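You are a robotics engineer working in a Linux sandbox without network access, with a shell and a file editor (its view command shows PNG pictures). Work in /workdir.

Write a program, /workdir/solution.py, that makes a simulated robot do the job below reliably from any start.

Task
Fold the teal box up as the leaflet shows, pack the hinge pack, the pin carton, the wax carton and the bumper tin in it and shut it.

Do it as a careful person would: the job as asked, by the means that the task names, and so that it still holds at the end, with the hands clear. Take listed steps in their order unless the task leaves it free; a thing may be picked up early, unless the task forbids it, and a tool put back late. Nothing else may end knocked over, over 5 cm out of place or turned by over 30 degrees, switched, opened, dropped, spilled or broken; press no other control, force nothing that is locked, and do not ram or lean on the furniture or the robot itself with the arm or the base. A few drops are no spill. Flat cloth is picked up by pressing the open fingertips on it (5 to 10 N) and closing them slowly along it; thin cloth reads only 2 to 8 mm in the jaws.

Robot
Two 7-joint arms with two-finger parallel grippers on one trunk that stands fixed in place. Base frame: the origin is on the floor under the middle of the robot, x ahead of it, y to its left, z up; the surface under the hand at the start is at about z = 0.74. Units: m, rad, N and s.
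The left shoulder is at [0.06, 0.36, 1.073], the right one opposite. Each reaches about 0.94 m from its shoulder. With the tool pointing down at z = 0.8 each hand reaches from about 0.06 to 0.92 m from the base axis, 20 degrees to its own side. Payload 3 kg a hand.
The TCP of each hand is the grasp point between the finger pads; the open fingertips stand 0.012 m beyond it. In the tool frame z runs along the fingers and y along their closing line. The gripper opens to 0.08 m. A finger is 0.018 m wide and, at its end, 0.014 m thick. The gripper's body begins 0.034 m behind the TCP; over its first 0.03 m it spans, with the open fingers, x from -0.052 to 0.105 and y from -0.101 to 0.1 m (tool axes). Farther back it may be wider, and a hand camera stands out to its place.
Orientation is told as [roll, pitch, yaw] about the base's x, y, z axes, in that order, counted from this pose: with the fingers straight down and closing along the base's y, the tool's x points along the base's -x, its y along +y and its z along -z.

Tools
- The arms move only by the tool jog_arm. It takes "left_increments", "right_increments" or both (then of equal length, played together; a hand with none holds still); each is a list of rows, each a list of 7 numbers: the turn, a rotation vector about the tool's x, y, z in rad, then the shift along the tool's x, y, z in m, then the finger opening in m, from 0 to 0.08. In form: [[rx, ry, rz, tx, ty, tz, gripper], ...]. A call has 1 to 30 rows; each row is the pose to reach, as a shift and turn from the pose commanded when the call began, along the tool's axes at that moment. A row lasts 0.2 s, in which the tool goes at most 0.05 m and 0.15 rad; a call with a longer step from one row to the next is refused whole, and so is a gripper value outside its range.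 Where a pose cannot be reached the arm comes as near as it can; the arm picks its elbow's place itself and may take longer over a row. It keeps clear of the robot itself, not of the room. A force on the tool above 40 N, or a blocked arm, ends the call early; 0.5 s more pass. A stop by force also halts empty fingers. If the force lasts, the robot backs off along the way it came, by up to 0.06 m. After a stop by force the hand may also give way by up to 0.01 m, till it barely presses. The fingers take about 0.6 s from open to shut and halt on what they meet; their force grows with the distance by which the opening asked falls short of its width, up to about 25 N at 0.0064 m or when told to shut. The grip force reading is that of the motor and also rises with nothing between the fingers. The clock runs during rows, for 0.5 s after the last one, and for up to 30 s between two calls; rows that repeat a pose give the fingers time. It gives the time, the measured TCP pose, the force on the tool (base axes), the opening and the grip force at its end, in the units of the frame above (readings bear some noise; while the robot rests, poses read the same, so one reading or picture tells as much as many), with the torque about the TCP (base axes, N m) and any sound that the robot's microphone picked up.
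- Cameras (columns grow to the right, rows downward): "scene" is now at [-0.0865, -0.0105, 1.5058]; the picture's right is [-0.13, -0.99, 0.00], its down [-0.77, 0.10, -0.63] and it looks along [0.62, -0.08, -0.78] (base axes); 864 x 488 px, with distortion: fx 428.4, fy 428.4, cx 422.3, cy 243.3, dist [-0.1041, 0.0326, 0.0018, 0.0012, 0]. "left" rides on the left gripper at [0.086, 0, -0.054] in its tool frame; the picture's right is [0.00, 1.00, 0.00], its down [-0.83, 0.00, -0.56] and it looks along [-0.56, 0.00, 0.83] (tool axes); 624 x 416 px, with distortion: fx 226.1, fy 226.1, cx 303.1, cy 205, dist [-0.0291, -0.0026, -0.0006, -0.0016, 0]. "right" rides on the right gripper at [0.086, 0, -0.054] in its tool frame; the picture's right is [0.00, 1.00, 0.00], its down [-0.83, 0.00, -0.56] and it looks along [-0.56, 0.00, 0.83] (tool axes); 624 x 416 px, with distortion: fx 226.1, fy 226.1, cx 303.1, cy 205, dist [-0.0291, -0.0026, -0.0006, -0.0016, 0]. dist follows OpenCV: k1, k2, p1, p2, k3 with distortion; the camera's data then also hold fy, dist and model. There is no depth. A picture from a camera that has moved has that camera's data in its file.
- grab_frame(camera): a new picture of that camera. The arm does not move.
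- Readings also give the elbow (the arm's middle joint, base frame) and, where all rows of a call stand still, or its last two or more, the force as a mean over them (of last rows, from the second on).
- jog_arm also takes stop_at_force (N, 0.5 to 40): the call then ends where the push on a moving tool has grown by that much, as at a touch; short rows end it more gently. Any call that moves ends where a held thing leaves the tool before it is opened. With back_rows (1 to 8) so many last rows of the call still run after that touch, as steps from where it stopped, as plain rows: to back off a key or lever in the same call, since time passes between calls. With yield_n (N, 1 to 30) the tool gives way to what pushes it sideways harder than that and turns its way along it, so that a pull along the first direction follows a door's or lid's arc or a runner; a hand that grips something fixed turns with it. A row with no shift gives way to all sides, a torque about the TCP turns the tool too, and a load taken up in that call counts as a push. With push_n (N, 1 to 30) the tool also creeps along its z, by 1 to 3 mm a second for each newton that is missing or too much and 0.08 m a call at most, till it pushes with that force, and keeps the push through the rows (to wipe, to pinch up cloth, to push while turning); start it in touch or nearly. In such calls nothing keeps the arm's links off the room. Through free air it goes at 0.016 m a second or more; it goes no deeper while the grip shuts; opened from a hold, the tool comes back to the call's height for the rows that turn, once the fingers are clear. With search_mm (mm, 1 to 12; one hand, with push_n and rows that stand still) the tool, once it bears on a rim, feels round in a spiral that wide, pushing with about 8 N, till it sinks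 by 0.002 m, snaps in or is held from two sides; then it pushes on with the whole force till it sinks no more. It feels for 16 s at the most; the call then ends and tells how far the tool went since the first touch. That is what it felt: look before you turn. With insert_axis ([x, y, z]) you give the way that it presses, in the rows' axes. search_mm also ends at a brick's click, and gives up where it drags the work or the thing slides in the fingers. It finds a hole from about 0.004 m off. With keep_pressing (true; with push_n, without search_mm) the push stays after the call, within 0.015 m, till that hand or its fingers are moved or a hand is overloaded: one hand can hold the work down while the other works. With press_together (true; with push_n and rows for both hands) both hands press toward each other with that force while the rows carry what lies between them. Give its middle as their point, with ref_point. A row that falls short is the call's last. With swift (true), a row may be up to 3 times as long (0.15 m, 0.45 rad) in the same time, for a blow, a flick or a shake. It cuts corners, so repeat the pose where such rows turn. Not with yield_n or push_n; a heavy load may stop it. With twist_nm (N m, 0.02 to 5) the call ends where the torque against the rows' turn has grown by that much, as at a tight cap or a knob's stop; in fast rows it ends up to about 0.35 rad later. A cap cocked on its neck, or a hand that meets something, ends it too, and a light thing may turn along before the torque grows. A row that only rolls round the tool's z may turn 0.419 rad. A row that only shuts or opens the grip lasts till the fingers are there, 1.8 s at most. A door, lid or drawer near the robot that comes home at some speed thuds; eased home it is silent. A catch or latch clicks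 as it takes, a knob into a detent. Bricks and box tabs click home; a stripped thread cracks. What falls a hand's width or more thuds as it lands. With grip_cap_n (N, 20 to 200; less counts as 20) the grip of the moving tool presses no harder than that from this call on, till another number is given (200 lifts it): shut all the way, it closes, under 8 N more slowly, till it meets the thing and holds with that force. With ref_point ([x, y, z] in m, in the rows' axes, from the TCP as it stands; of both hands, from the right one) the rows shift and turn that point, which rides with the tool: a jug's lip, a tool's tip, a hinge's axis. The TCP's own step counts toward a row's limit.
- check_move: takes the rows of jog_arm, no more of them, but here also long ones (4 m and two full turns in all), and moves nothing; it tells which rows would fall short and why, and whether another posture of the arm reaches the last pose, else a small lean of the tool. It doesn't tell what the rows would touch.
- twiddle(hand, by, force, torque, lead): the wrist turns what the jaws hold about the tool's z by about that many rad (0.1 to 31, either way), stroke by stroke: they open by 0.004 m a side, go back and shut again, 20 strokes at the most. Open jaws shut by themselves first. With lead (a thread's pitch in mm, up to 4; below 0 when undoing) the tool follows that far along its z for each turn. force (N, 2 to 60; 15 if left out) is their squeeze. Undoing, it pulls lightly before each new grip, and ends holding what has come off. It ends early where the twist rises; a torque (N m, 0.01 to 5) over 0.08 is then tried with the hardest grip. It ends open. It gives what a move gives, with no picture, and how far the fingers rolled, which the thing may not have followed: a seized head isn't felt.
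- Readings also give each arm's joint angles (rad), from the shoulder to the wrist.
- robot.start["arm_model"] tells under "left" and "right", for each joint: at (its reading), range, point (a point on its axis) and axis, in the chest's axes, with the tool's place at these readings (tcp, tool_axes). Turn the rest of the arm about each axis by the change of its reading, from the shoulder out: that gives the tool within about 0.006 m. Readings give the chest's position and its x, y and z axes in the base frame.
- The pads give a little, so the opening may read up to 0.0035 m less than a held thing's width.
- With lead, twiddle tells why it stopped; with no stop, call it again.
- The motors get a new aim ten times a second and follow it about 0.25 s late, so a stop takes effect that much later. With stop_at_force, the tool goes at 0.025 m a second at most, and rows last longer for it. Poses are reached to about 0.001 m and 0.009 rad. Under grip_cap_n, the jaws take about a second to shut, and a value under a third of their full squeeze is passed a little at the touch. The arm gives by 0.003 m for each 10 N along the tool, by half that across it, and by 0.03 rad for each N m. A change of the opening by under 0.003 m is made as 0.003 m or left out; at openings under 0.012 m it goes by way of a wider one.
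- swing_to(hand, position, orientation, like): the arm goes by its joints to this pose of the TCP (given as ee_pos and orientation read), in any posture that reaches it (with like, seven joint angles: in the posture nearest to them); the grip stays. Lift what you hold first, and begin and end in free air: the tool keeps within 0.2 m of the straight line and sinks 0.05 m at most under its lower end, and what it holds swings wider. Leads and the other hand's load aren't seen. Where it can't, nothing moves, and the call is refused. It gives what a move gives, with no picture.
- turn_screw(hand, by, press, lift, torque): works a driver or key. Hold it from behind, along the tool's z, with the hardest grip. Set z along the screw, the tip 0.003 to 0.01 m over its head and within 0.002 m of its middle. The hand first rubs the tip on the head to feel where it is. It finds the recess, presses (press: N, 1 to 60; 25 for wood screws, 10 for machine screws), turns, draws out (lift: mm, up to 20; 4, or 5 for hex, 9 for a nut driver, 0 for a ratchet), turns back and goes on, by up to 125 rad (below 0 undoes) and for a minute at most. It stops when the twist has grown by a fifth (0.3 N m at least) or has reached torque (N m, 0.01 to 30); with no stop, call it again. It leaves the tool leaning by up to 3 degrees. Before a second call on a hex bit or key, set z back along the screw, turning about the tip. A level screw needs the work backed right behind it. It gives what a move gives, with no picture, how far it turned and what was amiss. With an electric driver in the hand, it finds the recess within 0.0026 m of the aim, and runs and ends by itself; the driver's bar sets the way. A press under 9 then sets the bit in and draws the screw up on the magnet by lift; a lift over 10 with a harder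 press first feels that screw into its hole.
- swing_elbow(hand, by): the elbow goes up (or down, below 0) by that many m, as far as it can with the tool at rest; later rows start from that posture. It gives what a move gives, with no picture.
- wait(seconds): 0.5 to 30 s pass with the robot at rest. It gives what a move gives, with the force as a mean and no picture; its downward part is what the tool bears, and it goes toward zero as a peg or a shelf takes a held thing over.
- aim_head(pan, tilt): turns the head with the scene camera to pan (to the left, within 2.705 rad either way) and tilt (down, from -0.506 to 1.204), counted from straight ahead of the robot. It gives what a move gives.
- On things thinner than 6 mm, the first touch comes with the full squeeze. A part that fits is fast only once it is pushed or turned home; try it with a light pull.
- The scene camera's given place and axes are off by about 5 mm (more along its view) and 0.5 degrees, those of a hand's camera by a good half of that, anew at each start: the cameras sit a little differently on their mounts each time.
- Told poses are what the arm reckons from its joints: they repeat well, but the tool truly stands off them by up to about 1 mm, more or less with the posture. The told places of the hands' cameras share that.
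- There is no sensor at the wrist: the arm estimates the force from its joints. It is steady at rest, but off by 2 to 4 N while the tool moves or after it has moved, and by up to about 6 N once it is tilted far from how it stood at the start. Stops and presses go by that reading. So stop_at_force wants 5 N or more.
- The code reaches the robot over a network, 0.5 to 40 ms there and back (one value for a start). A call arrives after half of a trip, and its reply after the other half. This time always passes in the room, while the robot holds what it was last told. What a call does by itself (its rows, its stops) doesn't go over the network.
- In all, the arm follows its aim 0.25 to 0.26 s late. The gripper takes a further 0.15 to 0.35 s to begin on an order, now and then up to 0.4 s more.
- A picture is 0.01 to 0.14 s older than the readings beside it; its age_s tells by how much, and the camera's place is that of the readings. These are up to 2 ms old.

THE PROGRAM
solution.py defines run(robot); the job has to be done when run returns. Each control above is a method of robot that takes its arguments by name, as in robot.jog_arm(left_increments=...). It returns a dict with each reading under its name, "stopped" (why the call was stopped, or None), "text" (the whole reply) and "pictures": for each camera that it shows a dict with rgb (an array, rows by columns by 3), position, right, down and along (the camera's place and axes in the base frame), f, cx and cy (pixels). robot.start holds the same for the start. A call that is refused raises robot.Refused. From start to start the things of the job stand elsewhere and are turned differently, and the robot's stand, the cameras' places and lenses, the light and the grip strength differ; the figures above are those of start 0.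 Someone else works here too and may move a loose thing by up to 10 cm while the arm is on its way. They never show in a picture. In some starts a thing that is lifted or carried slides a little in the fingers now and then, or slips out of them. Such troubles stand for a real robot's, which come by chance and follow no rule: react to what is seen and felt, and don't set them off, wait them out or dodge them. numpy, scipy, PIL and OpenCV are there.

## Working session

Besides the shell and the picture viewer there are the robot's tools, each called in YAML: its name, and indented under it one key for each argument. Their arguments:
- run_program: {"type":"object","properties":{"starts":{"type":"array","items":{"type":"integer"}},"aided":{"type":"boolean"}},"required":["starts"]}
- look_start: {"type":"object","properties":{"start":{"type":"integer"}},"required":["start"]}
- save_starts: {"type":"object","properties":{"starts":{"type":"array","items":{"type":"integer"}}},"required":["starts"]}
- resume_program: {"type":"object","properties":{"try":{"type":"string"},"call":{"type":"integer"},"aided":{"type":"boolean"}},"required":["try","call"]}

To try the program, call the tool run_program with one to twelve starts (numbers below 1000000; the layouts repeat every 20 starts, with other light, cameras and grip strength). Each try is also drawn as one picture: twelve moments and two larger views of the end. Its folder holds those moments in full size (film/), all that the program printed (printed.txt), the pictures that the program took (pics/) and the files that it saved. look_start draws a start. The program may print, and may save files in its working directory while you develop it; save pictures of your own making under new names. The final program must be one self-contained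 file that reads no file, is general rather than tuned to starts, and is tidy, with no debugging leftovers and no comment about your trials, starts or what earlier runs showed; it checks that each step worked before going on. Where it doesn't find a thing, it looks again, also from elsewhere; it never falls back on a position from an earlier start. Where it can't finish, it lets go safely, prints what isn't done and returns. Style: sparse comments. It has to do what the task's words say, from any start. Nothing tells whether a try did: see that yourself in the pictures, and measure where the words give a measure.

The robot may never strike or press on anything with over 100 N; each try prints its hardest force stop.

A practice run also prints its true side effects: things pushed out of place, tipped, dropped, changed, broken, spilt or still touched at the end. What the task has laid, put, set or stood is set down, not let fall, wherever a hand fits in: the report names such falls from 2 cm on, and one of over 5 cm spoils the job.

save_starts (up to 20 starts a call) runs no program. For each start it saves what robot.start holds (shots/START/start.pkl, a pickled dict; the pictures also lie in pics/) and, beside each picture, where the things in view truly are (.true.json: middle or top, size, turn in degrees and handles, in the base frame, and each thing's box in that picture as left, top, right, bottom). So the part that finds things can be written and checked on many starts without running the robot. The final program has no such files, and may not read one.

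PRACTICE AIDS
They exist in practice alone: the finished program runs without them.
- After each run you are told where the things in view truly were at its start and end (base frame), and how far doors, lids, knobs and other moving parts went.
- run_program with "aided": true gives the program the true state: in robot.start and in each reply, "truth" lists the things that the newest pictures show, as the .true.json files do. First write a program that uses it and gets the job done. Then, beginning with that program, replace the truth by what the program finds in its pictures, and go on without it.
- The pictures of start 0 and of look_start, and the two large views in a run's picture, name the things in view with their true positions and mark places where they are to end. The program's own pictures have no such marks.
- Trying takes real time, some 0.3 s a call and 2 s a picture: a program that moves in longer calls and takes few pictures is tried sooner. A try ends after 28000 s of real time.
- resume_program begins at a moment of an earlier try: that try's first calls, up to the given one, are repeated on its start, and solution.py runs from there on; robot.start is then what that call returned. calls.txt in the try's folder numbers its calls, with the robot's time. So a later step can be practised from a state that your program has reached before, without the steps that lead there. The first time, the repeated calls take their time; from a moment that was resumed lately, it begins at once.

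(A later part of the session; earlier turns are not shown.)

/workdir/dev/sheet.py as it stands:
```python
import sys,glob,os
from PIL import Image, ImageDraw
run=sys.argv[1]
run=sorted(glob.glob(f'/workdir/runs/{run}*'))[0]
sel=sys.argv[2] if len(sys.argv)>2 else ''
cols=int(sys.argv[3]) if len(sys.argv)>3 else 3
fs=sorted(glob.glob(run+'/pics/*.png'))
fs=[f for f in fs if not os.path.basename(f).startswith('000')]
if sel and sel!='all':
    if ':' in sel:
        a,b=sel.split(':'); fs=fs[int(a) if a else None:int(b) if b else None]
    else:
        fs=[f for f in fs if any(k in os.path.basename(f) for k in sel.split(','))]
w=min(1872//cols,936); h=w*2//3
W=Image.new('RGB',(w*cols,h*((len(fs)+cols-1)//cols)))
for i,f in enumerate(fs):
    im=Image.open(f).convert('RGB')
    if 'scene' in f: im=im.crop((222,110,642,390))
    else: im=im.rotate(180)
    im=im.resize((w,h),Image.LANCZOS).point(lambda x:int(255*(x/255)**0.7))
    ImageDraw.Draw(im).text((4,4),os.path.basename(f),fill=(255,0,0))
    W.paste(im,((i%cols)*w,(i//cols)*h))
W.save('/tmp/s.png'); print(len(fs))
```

resume_program:
  try: "019_start19"
  call: 62
  aided: true

```text
start 19: the program ran to its end; ended at 228 s after 45 calls; force stops 0; side effects: none; picture: runs/020_start19/film.png
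truly, at the start (base frame, m): teal box middle [0.463, -0.129, 0.741], turned 2.0 degrees; hinge pack middle [0.762, -0.076, 0.75], turned -93.0 degrees; teal box inside top [0.463, -0.127, 0.743], turned 2.0 degrees; pin carton middle [0.67, 0.16, 0.75], turned -141.0 degrees; wax carton middle [0.761, 0.145, 0.749], turned -106.0 degrees; bumper tin middle [0.653, -0.069, 0.75], turned -151.0 degrees; leaflet middle [0.504, 0.347, 0.873], turned 2.0 degrees; teal box right lid wing middle [0.565, 0.096, 0.741], turned to 0.0 degrees (shut 90.0, open 0.0); teal box right front ear middle [0.588, -0.236, 0.741], turned to -0.0 degrees (shut 90.0, open 0.0); teal box lid flap middle [0.451, 0.19, 0.741], turned to 0.0 degrees (shut 90.0, open 0.0); teal box lid middle [0.455, 0.089, 0.741], turned to 0.0 degrees (shut 90.0, open 0.0); teal box inner wall middle [0.47, -0.295, 0.741], turned to -0.0 degrees (shut 90.0, open 0.0); teal box wall top middle [0.469, -0.268, 0.741], turned to -0.0 degrees (shut 90.0, open 0.0); teal box right back ear middle [0.58, -0.013, 0.741], turned to 0.0 degrees (shut 90.0, open 0.0); teal box front wall middle [0.467, -0.24, 0.741], turned to -0.0 degrees (shut 90.0, open 0.0); teal box right side middle [0.584, -0.124, 0.741], turned to 0.0 degrees (shut 90.0, open 0.0)
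truly, at the end (base frame, m): teal box middle [0.571, -0.168, 0.742], turned 20.0 degrees; hinge pack middle [0.762, -0.076, 0.75], turned -93.0 degrees; teal box inside top [0.571, -0.167, 0.743], turned 20.0 degrees; pin carton middle [0.67, 0.16, 0.75], turned -141.0 degrees; wax carton middle [0.761, 0.145, 0.749], turned -106.0 degrees; bumper tin middle [0.665, -0.064, 0.75], turned -149.0 degrees; teal box left front ear middle [0.519, -0.306, 0.766], turned to 9.3 degrees (shut 90.0, open 0.0); teal box inner wall middle [0.627, -0.325, 0.742], turned to 0.7 degrees (shut 90.0, open 0.0); teal box wall top middle [0.618, -0.3, 0.742], turned to 0.8 degrees (shut 90.0, open 0.0); teal box front wall middle [0.609, -0.273, 0.742], turned to 0.0 degrees (shut 90.0, open 0.0); teal box right front ear middle [0.705, -0.24, 0.765], turned to -1.0 degrees (shut 90.0, open 0.0); teal box left side middle [0.477, -0.202, 0.766], turned to 80.7 degrees (shut 90.0, open 0.0); teal box lid flap middle [0.464, 0.132, 0.742], turned to 0.0 degrees (shut 90.0, open 0.0); teal box lid middle [0.498, 0.036, 0.741], turned to 0.0 degrees (shut 90.0, open 0.0); teal box right side middle [0.667, -0.134, 0.766], turned to 79.1 degrees (shut 90.0, open 0.0); teal box left lid wing middle [0.393, 0.002, 0.742], turned to 0.1 degrees (shut 90.0, open 0.0)
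truly, parts that move: teal box right lid wing turns from 90 (shut) to 0 (open) degrees: 0 at the start, 0 to 0.1 on the way, 0.1 at the end; teal box right front ear turns from 90 (shut) to 0 (open) degrees: -0 at the start, -1.9 to -0 on the way, -1 at the end; teal box lid flap turns from 90 (shut) to 0 (open) degrees: 0 at the start, 0 to 0 on the way, 0 at the end; teal box lid turns from 90 (shut) to 0 (open) degrees: 0 at the start, -1.2 to 1 on the way, 0 at the end; teal box inner wall turns from 90 (shut) to 0 (open) degrees: -0 at the start, -11.5 to 0.8 on the way, 0.7 at the end; teal box wall top turns from 90 (shut) to 0 (open) degrees: -0 at the start, -11.1 to 1.1 on the way, 0.8 at the end; teal box right back ear turns from 90 (shut) to 0 (open) degrees: 0 at the start, -0.6 to 0 on the way, -0.6 at the end; teal box front wall turns from 90 (shut) to 0 (open) degrees: -0 at the start, -8.8 to 4.1 on the way, 0 at the end
```

```bash
cd /workdir; cat runs/020*/log.txt | cut -c1-300; python3 dev/sheet.py 020 all 4
```

```text
   truth [([0.472, -0.204, 0.742], 0.0, 0)] {'right side': 79.7, 'right back ear': -0.6, 'left back ear': -1.2, 'right front ear': -1.0, 'left side': 80.7}
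press t=140.8 | l p=[  0.3 189.4  15.6] e=[ 0.3 -0.6  4.6] r=0.1 F=[-1.6, 4.6, 10.3] g=0.08/0.6 
   truth [([0.472, -0.204, 0.742], 0.0, 0)] {'right front ear': -1.0, 'left back ear': -1.2, 'right back ear': -0.6}
ear60 t=147.2 | r p=[ -76.8 -120.1   27.7] e=[-0.2 -3.5  1.7] r=0.5 F=[-3.0, -11.2, 3.6] g=0.0/28.5 
   truth [([0.483, -0.2, 0.743], 2.0, 1)] {'back wall': 1.0, 'front wall': -4.2, 'wall top': 0.8, 'left back ear': -1.2, 'left side': 102.4, 'right back ear': -0.6}
ear t=149.6 | r p=[-64.9 -70.1  26.5] e=[-0.2  0.6  0.5] r=0.4 F=[1.0, -1.8, 0.8] g=0.0/28.7 
   truth [([0.508, -0.177, 0.742], 8.0, 0)] {'left back ear': -1.2, 'right back ear': -0.6, 'wall top': 1.1, 'inner wall': 0.8}
ear60 t=165.1 | r p=[  77.2 -116.    26.9] e=[0.6 0.6 0.9] r=0.2 F=[0.4, -2.2, -0.2] g=0.0/28.6 
   truth [([0.508, -0.177, 0.742], 9.0, 0)] {'wall top': 1.1, 'inner wall': 0.8, 'right front ear': -1.0, 'left back ear': -1.2, 'left front ear': 9.4, 'right back ear': -0.6}
ear t=167.5 | r p=[ 65.  -70.3  26.7] e=[0.3 0.4 0.7] r=0.2 F=[-0.2, -1.6, 0.6] g=0.0/28.6 
   truth [([0.508, -0.177, 0.742], 9.0, 0)] {'wall top': 1.1, 'inner wall': 0.8, 'right front ear': -1.0, 'left back ear': -1.2, 'left front ear': 9.4, 'right back ear': -0.6}
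press t=184.2 | l p=[  0.3 317.   15.5] e=[ 0.3 -1.   4.5] r=0.1 F=[-2.6, 2.2, 10.9] g=0.08/0.1 
   truth [([0.508, -0.177, 0.742], 9.0, 0)] {'wall top': 1.1, 'inner wall': 0.8, 'right front ear': -1.0, 'left front ear': 9.4, 'right side': 79.2}
ear60 t=189.1 | r p=[-76.  117.6  26. ] e=[0.4 1.1 0. ] r=0.2 F=[-2.8, 1.4, 1.4] g=0.0/28.4 
   truth [([0.532, -0.176, 0.742], 13.0, 0)] {'lid': 1.0, 'back wall': -1.3, 'right back ear': -0.6, 'right side': 79.2, 'wall top': 1.0}
ear t=191.5 | r p=[-64.1  71.4  25.9] e=[ 0.5  0.8 -0.1] r=0.2 F=[0.2, -0.4, -0.2] g=0.0/28.2 
   truth [([0.572, -0.169, 0.742], 20.0, 0)] {'right back ear': -0.6, 'right side': 79.1, 'wall top': 0.9}
ear60 t=208.2 | r p=[ 77.1 116.5  26.4] e=[ 0.5 -0.   0.4] r=0.2 F=[-0.9, -0.2, 0.3] g=0.0/28.4 
   truth [([0.572, -0.169, 0.742], 20.0, 0)] {'right back ear': -0.6, 'left back ear': 7.9, 'right side': 79.1, 'left side': 80.7}
ear t=210.7 | r p=[65.7 71.  26.3] e=[0.9 0.5 0.3] r=0.1 F=[-1.3, 0.0, -0.1] g=0.0/28.5 
   truth [([0.572, -0.169, 0.742], 20.0, 0)] {'right back ear': -0.6, 'right side': 79.1, 'left back ear': 7.9, 'left side': 80.7}
   truth [([0.571, -0.168, 0.742], 20.0, 0)] {'left front ear': 9.3, 'inner wall': 0.7, 'wall top': 0.8, 'right front ear': -1.0, 'left side': 80.7, 'right side': 79.1}
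13
```

View /tmp/s.png

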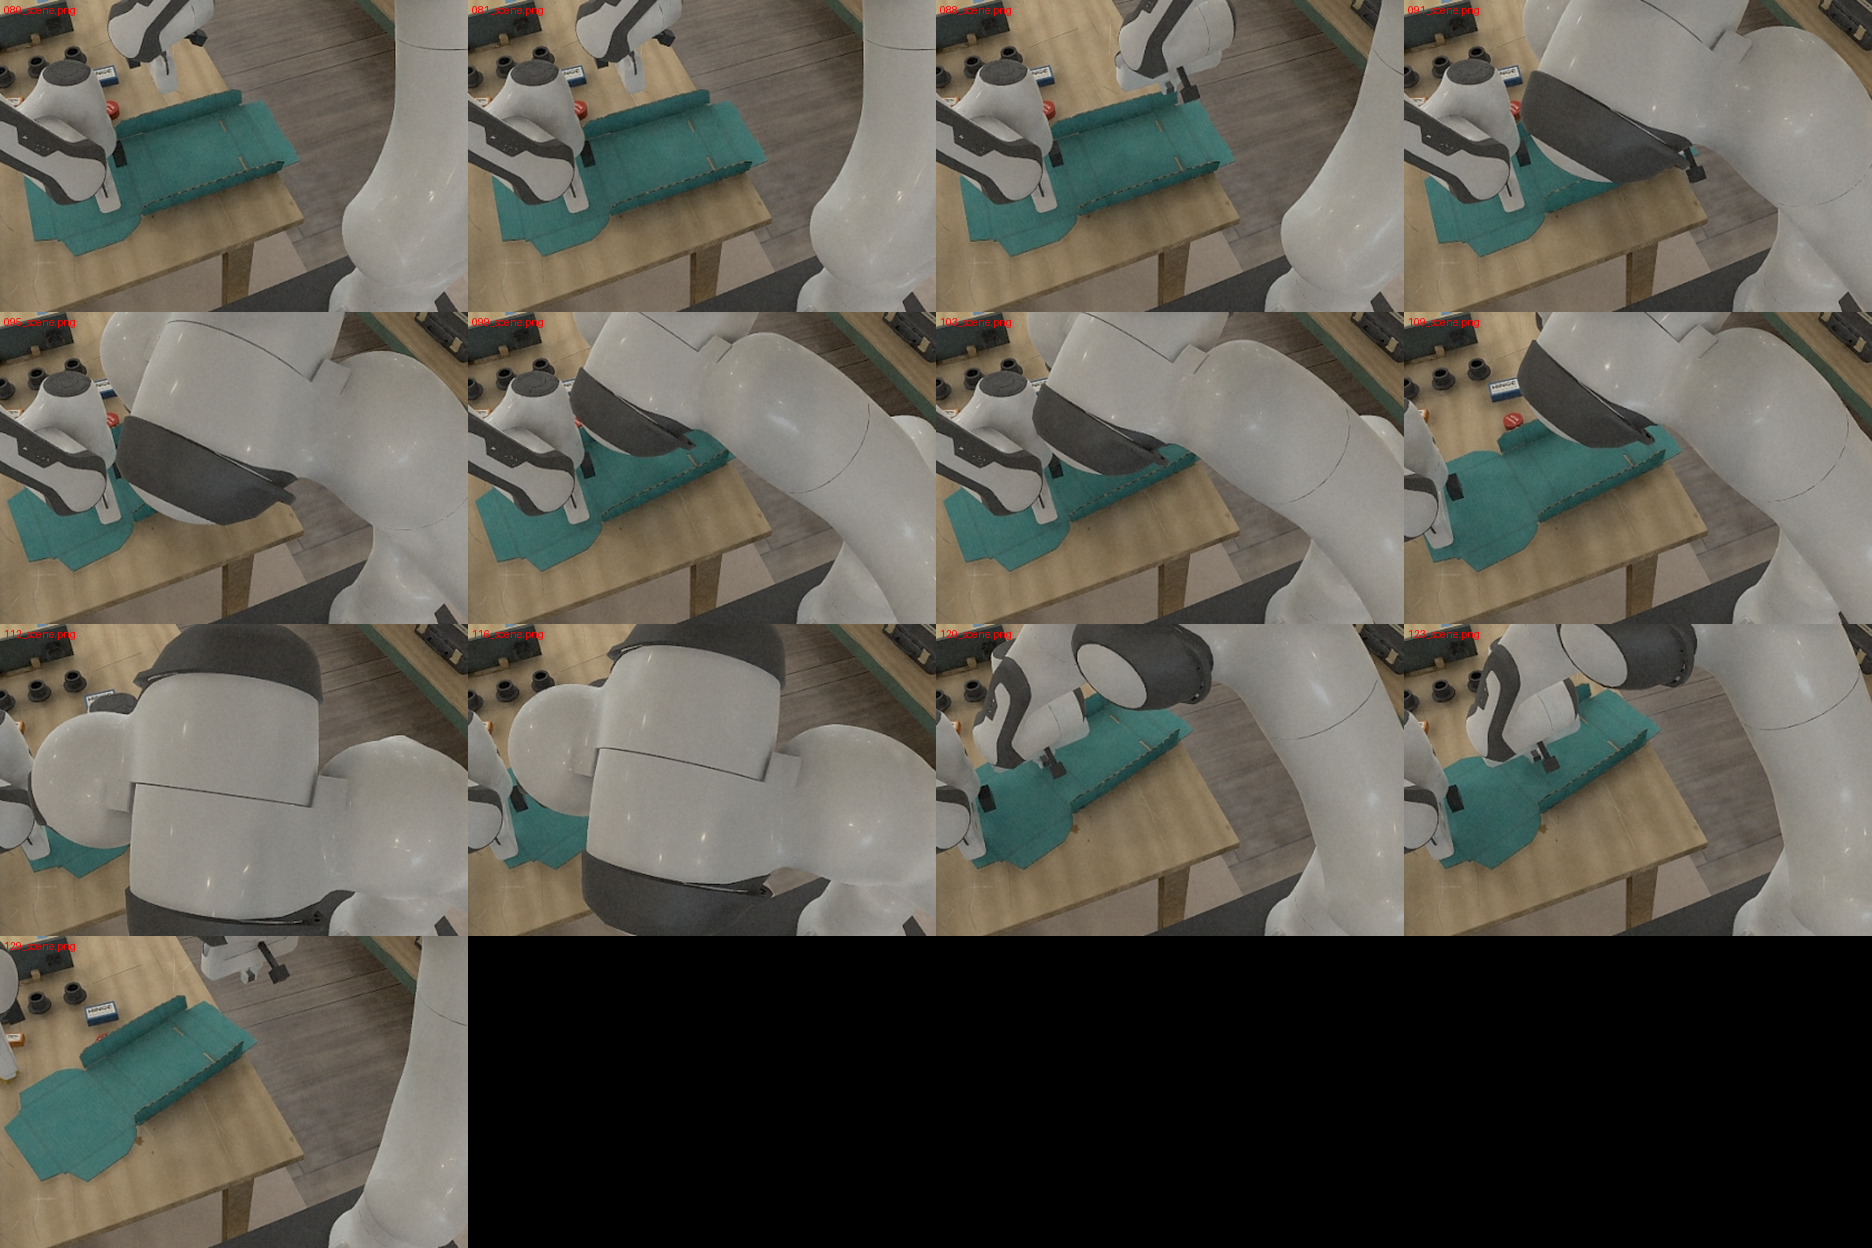

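```bash
cd /workdir && ls && ls runs | tail -30 && cat dev/base.py && cat dev/fold.py
```

```text
dev
pics
runs
shots
solution.py
start0
002_start3
003_start0
004_start19
005_start19
006_start19
007_start19
008_start19
009_start19
010_start19
011_start19
012_start19
013_start19
014_start19
015_start19
016_start19
017_start19
018_start19
019_start19
020_start19
import numpy as np
import cv2
from scipy.spatial.transform import Rotation as Rot

R0 = np.diag([-1.0, 1.0, -1.0])
D = np.pi / 180
def rz(a): return Rot.from_euler('z', a * D).as_matrix()
def rx(a): return Rot.from_euler('x', a * D).as_matrix()
def ry(a): return Rot.from_euler('y', a * D).as_matrix()
np.set_printoptions(precision=4, suppress=True, linewidth=200)

class Rig:
    def __init__(s, robot):
        s.r = robot
        s.last = robot.start
        s.cmd = {h: s.pose(h) for h in ('left', 'right')}
        s.grip = {h: robot.start[h + '_grip_width'] for h in ('left', 'right')}
        s.T = {}
        s.note(robot.start)
    def note(s, r):
        for t in r.get('truth', []) or []:
            s.T[t['name']] = t
    def pose(s, h):
        return np.array(s.last[h + '_ee_pos']), Rot.from_euler('xyz', s.last[h + '_orientation']).as_matrix() @ R0
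    def force(s, h):
        return np.array(s.last[h + '_force'])
    def move(s, step=0.04, turn=0.13, hold=0, opts=None, **paths):
        n = max(len(v) for v in paths.values()); s.moved = list(paths)
        cur = {h: (*s.cmd[h], s.grip[h]) for h in paths}
        seq = {h: [] for h in paths}
        for i in range(n):
            tg = {}
            k = 1
            for h, v in paths.items():
                p, R, g = v[min(i, len(v) - 1)]
                p = cur[h][0] if p is None else np.array(p, float)
                R = cur[h][1] if R is None else R
                g = cur[h][2] if g is None else g
                tg[h] = (p, R, g)
                k = max(k, int(np.ceil(np.linalg.norm(p - cur[h][0]) / step - 1e-6)), int(np.ceil(Rot.from_matrix(cur[h][1].T @ R).magnitude() / turn - 1e-6)))
            for h in paths:
                w = Rot.from_matrix(cur[h][1].T @ tg[h][1]).as_rotvec()
                for j in range(1, k + 1):
                    t = j / k
                    seq[h].append((cur[h][0] + t * (tg[h][0] - cur[h][0]), cur[h][1] @ Rot.from_rotvec(t * w).as_matrix(), tg[h][2]))
                cur[h] = tg[h]
        for h in paths:
            seq[h] += [seq[h][-1]] * hold
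        N = len(next(iter(seq.values())))
        for a in range(0, N, 30):
            kw = dict(opts or {})
            for h in paths:
                p0, Rc = s.cmd[h]
                kw[h + '_increments'] = [[*map(float, Rot.from_matrix(Rc.T @ R).as_rotvec()), *map(float, Rc.T @ (p - p0)), float(np.clip(g, 0, 0.08))] for p, R, g in seq[h][a:a + 30]]
            s.last = s.r.jog_arm(**kw)
            short = False
            for h in paths:
                p, R, g = seq[h][a:a + 30][-1]
                s.cmd[h] = (p, R); s.grip[h] = g
                q, Q = s.pose(h)
                if not s.last['stopped'] and 'push_n' not in kw and ('out of reach' in s.last['text'] or np.linalg.norm(q - p) > 0.014 or Rot.from_matrix(Q.T @ R).magnitude() > 0.06):
                    print('SHORT', h, q - p, Rot.from_matrix(Q.T @ R).magnitude(), s.extra()); short = True
            if s.last['stopped'] or short or 'push_n' in kw:
                if s.last['stopped']: print('STOPPED', s.last['stopped'][:75])
                for h in paths: s.cmd[h] = s.pose(h)
                return False
        return True
    def probe(s, **paths):
        kw = {}
        for h, v in paths.items():
            p0, Rc = s.cmd[h]
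            kw[h + '_increments'] = [[*map(float, Rot.from_matrix(Rc.T @ R).as_rotvec()), *map(float, Rc.T @ (p - p0)), float(g)] for p, R, g in v]
        return s.r.check_move(**kw)
    def extra(s):
        return [l for l in s.last['text'].split('\n') if not l.startswith(('stopped', 'stops so far', 'clock', 'left_', 'right_', 'chest', 'head', 'left joints', 'right joints'))]
    def show(s, tag=''):
        o = f"{tag} t={s.last['clock']}"
        for h in s.moved:
            p, R = s.pose(h)
            o += f" | {h[0]} p={np.round(s.B.T@(p-s.o)*1000,1)} e={np.round((p-s.cmd[h][0])*1000,1)} r={np.degrees(Rot.from_matrix(R.T@s.cmd[h][1]).magnitude()):.1f} F={s.last[h+'_force']} g={s.last[h+'_grip_width']}/{s.last[h+'_finger_force']}"
        print(o, s.extra() or '')
    def peek(s, cam='scene'):
        r = s.r.grab_frame(camera=cam)
        s.note(r)
        b = [t for t in r.get('truth', []) if t['name'] == 'teal box']
        print('   truth', [(t['centre'], t['yaw'], t['tilt']) for t in b], {t['name'][9:]: t['now'] for t in r.get('truth', []) if 'now' in t and abs(t['now']) > 0.5})
        return r
    def frame(s):
        b = s.T['teal box']
        s.B = rz(b['yaw']); s.o = np.array([b['centre'][0], b['centre'][1], 0.74])
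    def at(s, tip, Rb, g=None, off=(0, 0, 0.012)):
        R = s.B @ Rb @ R0
        return (s.o + s.B @ np.array(tip, float) - R @ np.array(off, float), R, g)

import builtins
_log = open('log.txt', 'w')
def print(*a, **k):
    builtins.print(*a, **k, file=_log, flush=True)

L = rz(-90); Q = rz(90); I = np.eye(3); H = rx(90)
def locate(g, cam='scene'):
    r = g.peek(cam); g.frame()
    T = {t['name']: t for t in r['truth']}
    return T

def drag(g):
    at = g.at
    g.move(right=[((0.45, -0.55, 0.95), rx(60) @ R0, 0.08)])
    for k in range(4):
        goal = np.array([0.475, -0.205, 0.74])
        if k and abs(g.o[1] - goal[1]) < 0.008: break
        goal[1] += 0.5 * (goal[1] - g.o[1])
        g.move(left=[at((0, 0.2, 0.1), L, 0.08), at((0, 0.2, 0.012), L)])
        g.move(left=[at((0, 0.2, 0.0015), L)], step=0.003)
        g.o = goal; g.B = rz(0)
        g.move(left=[at((0, 0.2, 0.0015), L)], step=0.01, turn=0.04)
        g.move(left=[at((0, 0.2, 0.05), L), at((0, 0.25, 0.25), L)])
        locate(g)

def tilted(g, s, pivot, rho, tip, Rb, grip=None, dz=0):
    Rr = ry(-s * rho); c = np.array([-s * pivot, 0, 0])
    return g.at(c + Rr @ (np.array(tip, float) - c) + [0, 0, dz], Rr @ Rb, grip)

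def side(g, s, pivot, hinge=0.0965, v=0.04, r0=0.02, handle='inner', top=100, hold=0):
    at = g.at
    if handle == 'inner':
        tip = np.array([0, -0.15, 0.0015]); Rh = rx(11) @ H; back = np.array([0, -0.08, 0])
        g.move(right=[at(tip + back + [0, 0, 0.1], H, 0.05), at(tip + back, H), at(tip, H)])
        g.move(right=[(None, None, 0)], hold=3)
        g.move(right=[at(tip + [0, 0, 0.03], Rh)], step=0.02)
    else:
        tip = np.array([0, -0.083, 0.022]); Rh = rx(4); back = np.array([0, 0, 0.07])
        g.move(right=[at(tip + back + [0, 0, 0.05], I, 0.05), at(tip, I)])
        g.move(right=[(None, None, 0)], hold=3)
        g.move(right=[at(tip + [0, 0, 0.015], Rh)], step=0.02)
    g.move(right=[tilted(g, s, pivot, a, tip, Rh, dz=0.02) for a in (15, 30, 45)], step=0.02); g.show('rolled')
    def P(th, rho=0, gr=None, r=r0, dz=0):
        k = pivot + hinge
        return at((s * (-pivot + k * np.cos(rho * D) + r * np.cos(th * D)), v, dz + k * np.sin(rho * D) + 0.0015 + r * np.sin(th * D)), ry(s * (90 - th)) @ L, gr)
    g.move(left=[P(60, 45, 0.08, 0.11, dz=0.02)]); g.peek('left')
    g.move(left=[P(60, 45, dz=0.02)], step=0.02)
    g.move(left=[(None, None, 0)], hold=3); g.show('clamp'); g.peek()
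    g.move(right=[(None, None, 0.07)], hold=3)
    g.move(right=[tilted(g, s, pivot, 45, tip + back, Rh, dz=0.02)])
    g.move(left=[P(60, 45)] + [P(75 - a / 3, a) for a in np.arange(40, -1, -5)], step=0.015); g.show('down')
    g.move(left=[P(a) for a in np.linspace(75, top, 6)], hold=1); g.show('rolled'); g.peek()
    if hold: g.r.wait(seconds=hold)
    g.move(left=[P(a) for a in np.linspace(top, 72, 5)] + [P(72, gr=0.08)], hold=4)
    g.move(left=[P(72, r=0.1), at((0, 0.25, 0.25), L)])
    locate(g)

def press(g, v, depth=0.004, u=0):
    at = g.at
    g.move(left=[at((u, v, 0.1), L, 0.08), at((u, v, 0.012), L)])
    g.move(left=[at((u, v, -depth), L)], step=0.003); g.show('press')

def unpress(g):
    p, R = g.cmd['left']
    g.move(left=[(p + [0, 0, 0.012], None, None)], step=0.004)
    g.move(left=[(p + [0, 0, 0.1], None, None)])

def crease_side(g, s, v=0.03, hinge=0.0965, r=0.034, z0=0.015, hand='right', R=Q):
    at = g.at
    def F(u, z): return at((s * (u + 0.014), v, z), R, 0)
    def A(th): return F(hinge + r * np.cos(th * D) + 0.0015 * np.sin(th * D), 0.0015 + r * np.sin(th * D) - 0.0015 * np.cos(th * D))
    mv = lambda pts, **k: g.move(**{hand: pts}, **k)
    mv([F(hinge + 0.05, 0.1), F(hinge + 0.05, z0)])
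    mv([F(hinge + 0.03, z0), F(hinge + 0.005, r - 0.002)] + [A(a) for a in (95, 110, 125)], step=0.015)
    mv([A(a) for a in (135, 143)], step=0.005); g.show('creased')
    g.r.wait(seconds=8); g.peek()
    mv([A(a) for a in (125, 110, 95)] + [F(hinge + 0.03, r), F(hinge + 0.03, 0.1)], step=0.015)
    g.cmd[hand] = g.pose(hand)

def ear(g, s, e, top=140, r=0.036):
    at = g.at
    def A(a, z=0.014, gap=0):
        d = np.array([-s * np.sin(a * D), e * np.cos(a * D)]); n = np.array([s * np.cos(a * D), e * np.sin(a * D)])
        k = np.clip(n / 0.3, -1, 1) * [0.009, 0.014]
        c = np.array([s * 0.098, e * 0.0833]) + r * d + n * (0.0015 + gap) + k
        return at((c[0], c[1], z), I, 0)
    g.move(right=[A(0, 0.08, 0.018), A(0, gap=0.018)])
    g.move(right=[A(a) for a in np.linspace(0, 60, 7)], step=0.015, hold=1); g.show('ear60'); g.peek()
    g.move(right=[A(a) for a in np.linspace(70, top, 8)], step=0.015, hold=1); g.show('ear')
    g.r.wait(seconds=8); g.peek()
    g.move(right=[A(a) for a in np.linspace(top, 65, 5)] + [A(65, 0.08)], step=0.02)

def air(g, s, hinge, v, anchor, tip, Rh, top=120, r=0.02, sag=0.0, hold=8):
    hp = np.array([s * hinge, v, 0.0015 - sag])
    def R_(rho, gr=None):
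        Rr = ry(-s * rho)
        return g.at(anchor + Rr @ (tip - hp), Rr @ Rh, gr)
    def L_(rho, th, gr=None, r=r):
        a = rho + th
        return g.at(anchor + r * np.array([s * np.cos(a * D), 0, np.sin(a * D)]), ry(s * (90 - a)) @ L, gr)
    g.move(right=[R_(0), R_(55)], step=0.03); g.show('rolled')
    g.move(left=[L_(55, 5, 0.08, 0.09)]); g.peek('left')
    g.move(left=[L_(55, 5)], step=0.02)
    g.move(left=[(None, None, 0)], hold=3); g.show('clamp'); g.peek()
    T = np.linspace(0, 1, 12)[1:]
    g.move(left=[L_(55 - 45 * t, 5 + (top - 5) * t) for t in T], right=[R_(55 - 45 * t) for t in T]); g.show('folded')
    g.r.wait(seconds=hold); g.peek()
    g.move(left=[L_(10, a) for a in np.linspace(top, 0.6 * top, 6)] + [L_(10, 0.6 * top, 0.06)], hold=3)
    g.move(left=[L_(10, 0.6 * top, r=0.09)]); g.peek()

def session(g):
    at = g.at
    tip = np.array([0, -0.15, 0.0015]); Rh = rx(11) @ H; back = np.array([0, -0.08, 0])
    g.move(right=[at(tip + back + [0, 0, 0.1], H, 0.05), at(tip + back, H), at(tip, H)])
    g.move(right=[(None, None, 0)], hold=3)
    g.move(right=[at(tip + [0, 0, 0.03], Rh), at(tip + [0, 0, 0.2], Rh)], step=0.02)
    air(g, -1, 0.0965, 0.04, np.array([-0.05, 0.08, 0.25]), tip, Rh, sag=0.008)
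    air(g, 1, 0.0965, 0.04, np.array([0.02, 0.08, 0.25]), tip, Rh, sag=0.008)
    g.move(left=[at((0, 0.28, 0.3), L)])
    g.move(right=[at(tip + [0, 0, 0.15], Rh), at(tip + [0, 0, 0.03], Rh), at(tip, H)], step=0.02)
    g.move(right=[(None, None, 0.05)], hold=3)
    g.move(right=[at(tip + back, H), at(tip + back + [0, 0, 0.15], H)])
    locate(g)
```

```bash
cd /workdir && cat dev/kin.py dev/vis.py dev/sheet.py; ls shots/19 shots/19/pics; ls start0/pics
```

```text
import pickle, numpy as np
from scipy.spatial.transform import Rotation as Rot
S=pickle.load(open('/workdir/shots/19/start.pkl','rb')); M=S['arm_model']
R0=np.diag([-1.,1,-1]); D=np.pi/180
def rz(a): return Rot.from_euler('z',a*D).as_matrix()
def rx(a): return Rot.from_euler('x',a*D).as_matrix()
def ry(a): return Rot.from_euler('y',a*D).as_matrix()
C=np.array([0,0,1.073])
def fk(h,q):
    m=M[h]; R=np.eye(3); t=np.zeros(3); ax=[]; pt=[]
    for i in range(7):
        a=np.array(m['axis'][i]); a/=np.linalg.norm(a); p=np.array(m['point'][i])
        ax.append(R@a); pt.append(R@p+t+C)
        Ri=Rot.from_rotvec(a*(q[i]-m['at'][i])).as_matrix()
        t=t+R@(p-Ri@p); R=R@Ri
    return R@np.array(m['tcp'])+t+C, R@np.array(m['tool_axes']).T, np.array(ax), np.array(pt)
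def ik(h,p,R,q,it=60,null=0.05):
    lo,hi=np.array(M[h]['range']).T; q=np.array(q,float); mid=(lo+hi)/2; w=(hi-lo)/2
    for k in range(it):
        P,Q,ax,pt=fk(h,q)
        e=np.r_[p-P,0.3*Rot.from_matrix(R@Q.T).as_rotvec()]
        J=np.vstack([np.cross(ax,P-pt).T,0.3*ax.T])
        Ji=J.T@np.linalg.inv(J@J.T+1e-4*np.eye(6))
        x=(q-mid)/w
        d=Ji@e-(np.eye(7)-Ji@J)@(null*(x**7*3+0.3*x*np.array([0,0,1,0,0,0,0])))*(k<it-8)
        q=np.clip(q+d*min(1,0.2/max(1e-9,abs(d).max())),lo,hi)
    return q,np.linalg.norm(e),np.minimum(q-lo,hi-q)
def path(h,poses,q=None):
    q=np.array(M[h]['at'] if q is None else q); p0,Q0=fk(h,q)[:2]
    for p,R in poses:
        p=np.array(p,float); w=Rot.from_matrix(Q0.T@R).as_rotvec(); worst=0
        for t in np.linspace(0,1,7)[1:]:
            q,e,m=ik(h,p0+t*(p-p0),Q0@Rot.from_rotvec(t*w).as_matrix(),q,25); worst=max(worst,e)
        p0,Q0=p,R
    return q,worst,m
def rep(tag,h,poses,q=None):
    q,e,m=path(h,poses,q); pt=fk(h,q)[3]
    print(f'{tag:28s} err {e:.3f} margin {m.min():.2f}(j{m.argmin()+1}) q',np.round(q,2),'elbow',np.round(pt[3],2),'wrist',np.round(pt[4],2))
    return q
import json, numpy as np, cv2
from PIL import Image
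def load(path):
    c=json.load(open(path.replace('.png','.json')))
    for k in ('position','right','down','along','dist'): c[k]=np.array(c[k],float)
    c['rgb']=np.array(Image.open(path).convert('RGB'))
    return c
def project(c,P):
    d=np.asarray(P,float)-c['position']
    z=d@c['along']; x=d@c['right']/z; y=d@c['down']/z
    k1,k2,p1,p2,k3=c['dist']; r2=x*x+y*y; k=1+k1*r2+k2*r2*r2+k3*r2**3
    u=(x*k+2*p1*x*y+p2*(r2+2*x*x))*c['f']+c['cx']; v=(y*k+p1*(r2+2*y*y)+2*p2*x*y)*c['fy']+c['cy']
    bad=(z<0.01)|(r2>3.5)
    return np.stack([np.where(bad,-1e4,u),np.where(bad,-1e4,v)],-1)
def rect(c,cx,cy,yaw,z,ur,vr,res):
    u=np.arange(ur[0],ur[1],res); v=np.arange(vr[0],vr[1],res)
    V,U=np.meshgrid(v,u)
    P=np.stack([cx+np.cos(yaw)*U-np.sin(yaw)*V,cy+np.sin(yaw)*U+np.cos(yaw)*V,np.full_like(U,z)],-1)
    m=project(c,P).astype(np.float32)
    return cv2.remap(c['rgb'],m[...,0],m[...,1],cv2.INTER_CUBIC)
import sys,glob,os
from PIL import Image, ImageDraw
run=sys.argv[1]
run=sorted(glob.glob(f'/workdir/runs/{run}*'))[0]
sel=sys.argv[2] if len(sys.argv)>2 else ''
cols=int(sys.argv[3]) if len(sys.argv)>3 else 3
fs=sorted(glob.glob(run+'/pics/*.png'))
fs=[f for f in fs if not os.path.basename(f).startswith('000')]
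if sel and sel!='all':
    if ':' in sel:
        a,b=sel.split(':'); fs=fs[int(a) if a else None:int(b) if b else None]
    else:
        fs=[f for f in fs if any(k in os.path.basename(f) for k in sel.split(','))]
w=min(1872//cols,936); h=w*2//3
W=Image.new('RGB',(w*cols,h*((len(fs)+cols-1)//cols)))
for i,f in enumerate(fs):
    im=Image.open(f).convert('RGB')
    if 'scene' in f: im=im.crop((222,110,642,390))
    else: im=im.rotate(180)
    im=im.resize((w,h),Image.LANCZOS).point(lambda x:int(255*(x/255)**0.7))
    ImageDraw.Draw(im).text((4,4),os.path.basename(f),fill=(255,0,0))
    W.paste(im,((i%cols)*w,(i//cols)*h))
W.save('/tmp/s.png'); print(len(fs))
shots/19:
pics
start.pkl

shots/19/pics:
000_left.json
000_left.png
000_left.true.json
000_right.json
000_right.png
000_right.true.json
000_scene.json
000_scene.png
000_scene.true.json
000_left.json
000_left.png
000_right.json
000_right.png
000_scene.json
000_scene.png
```

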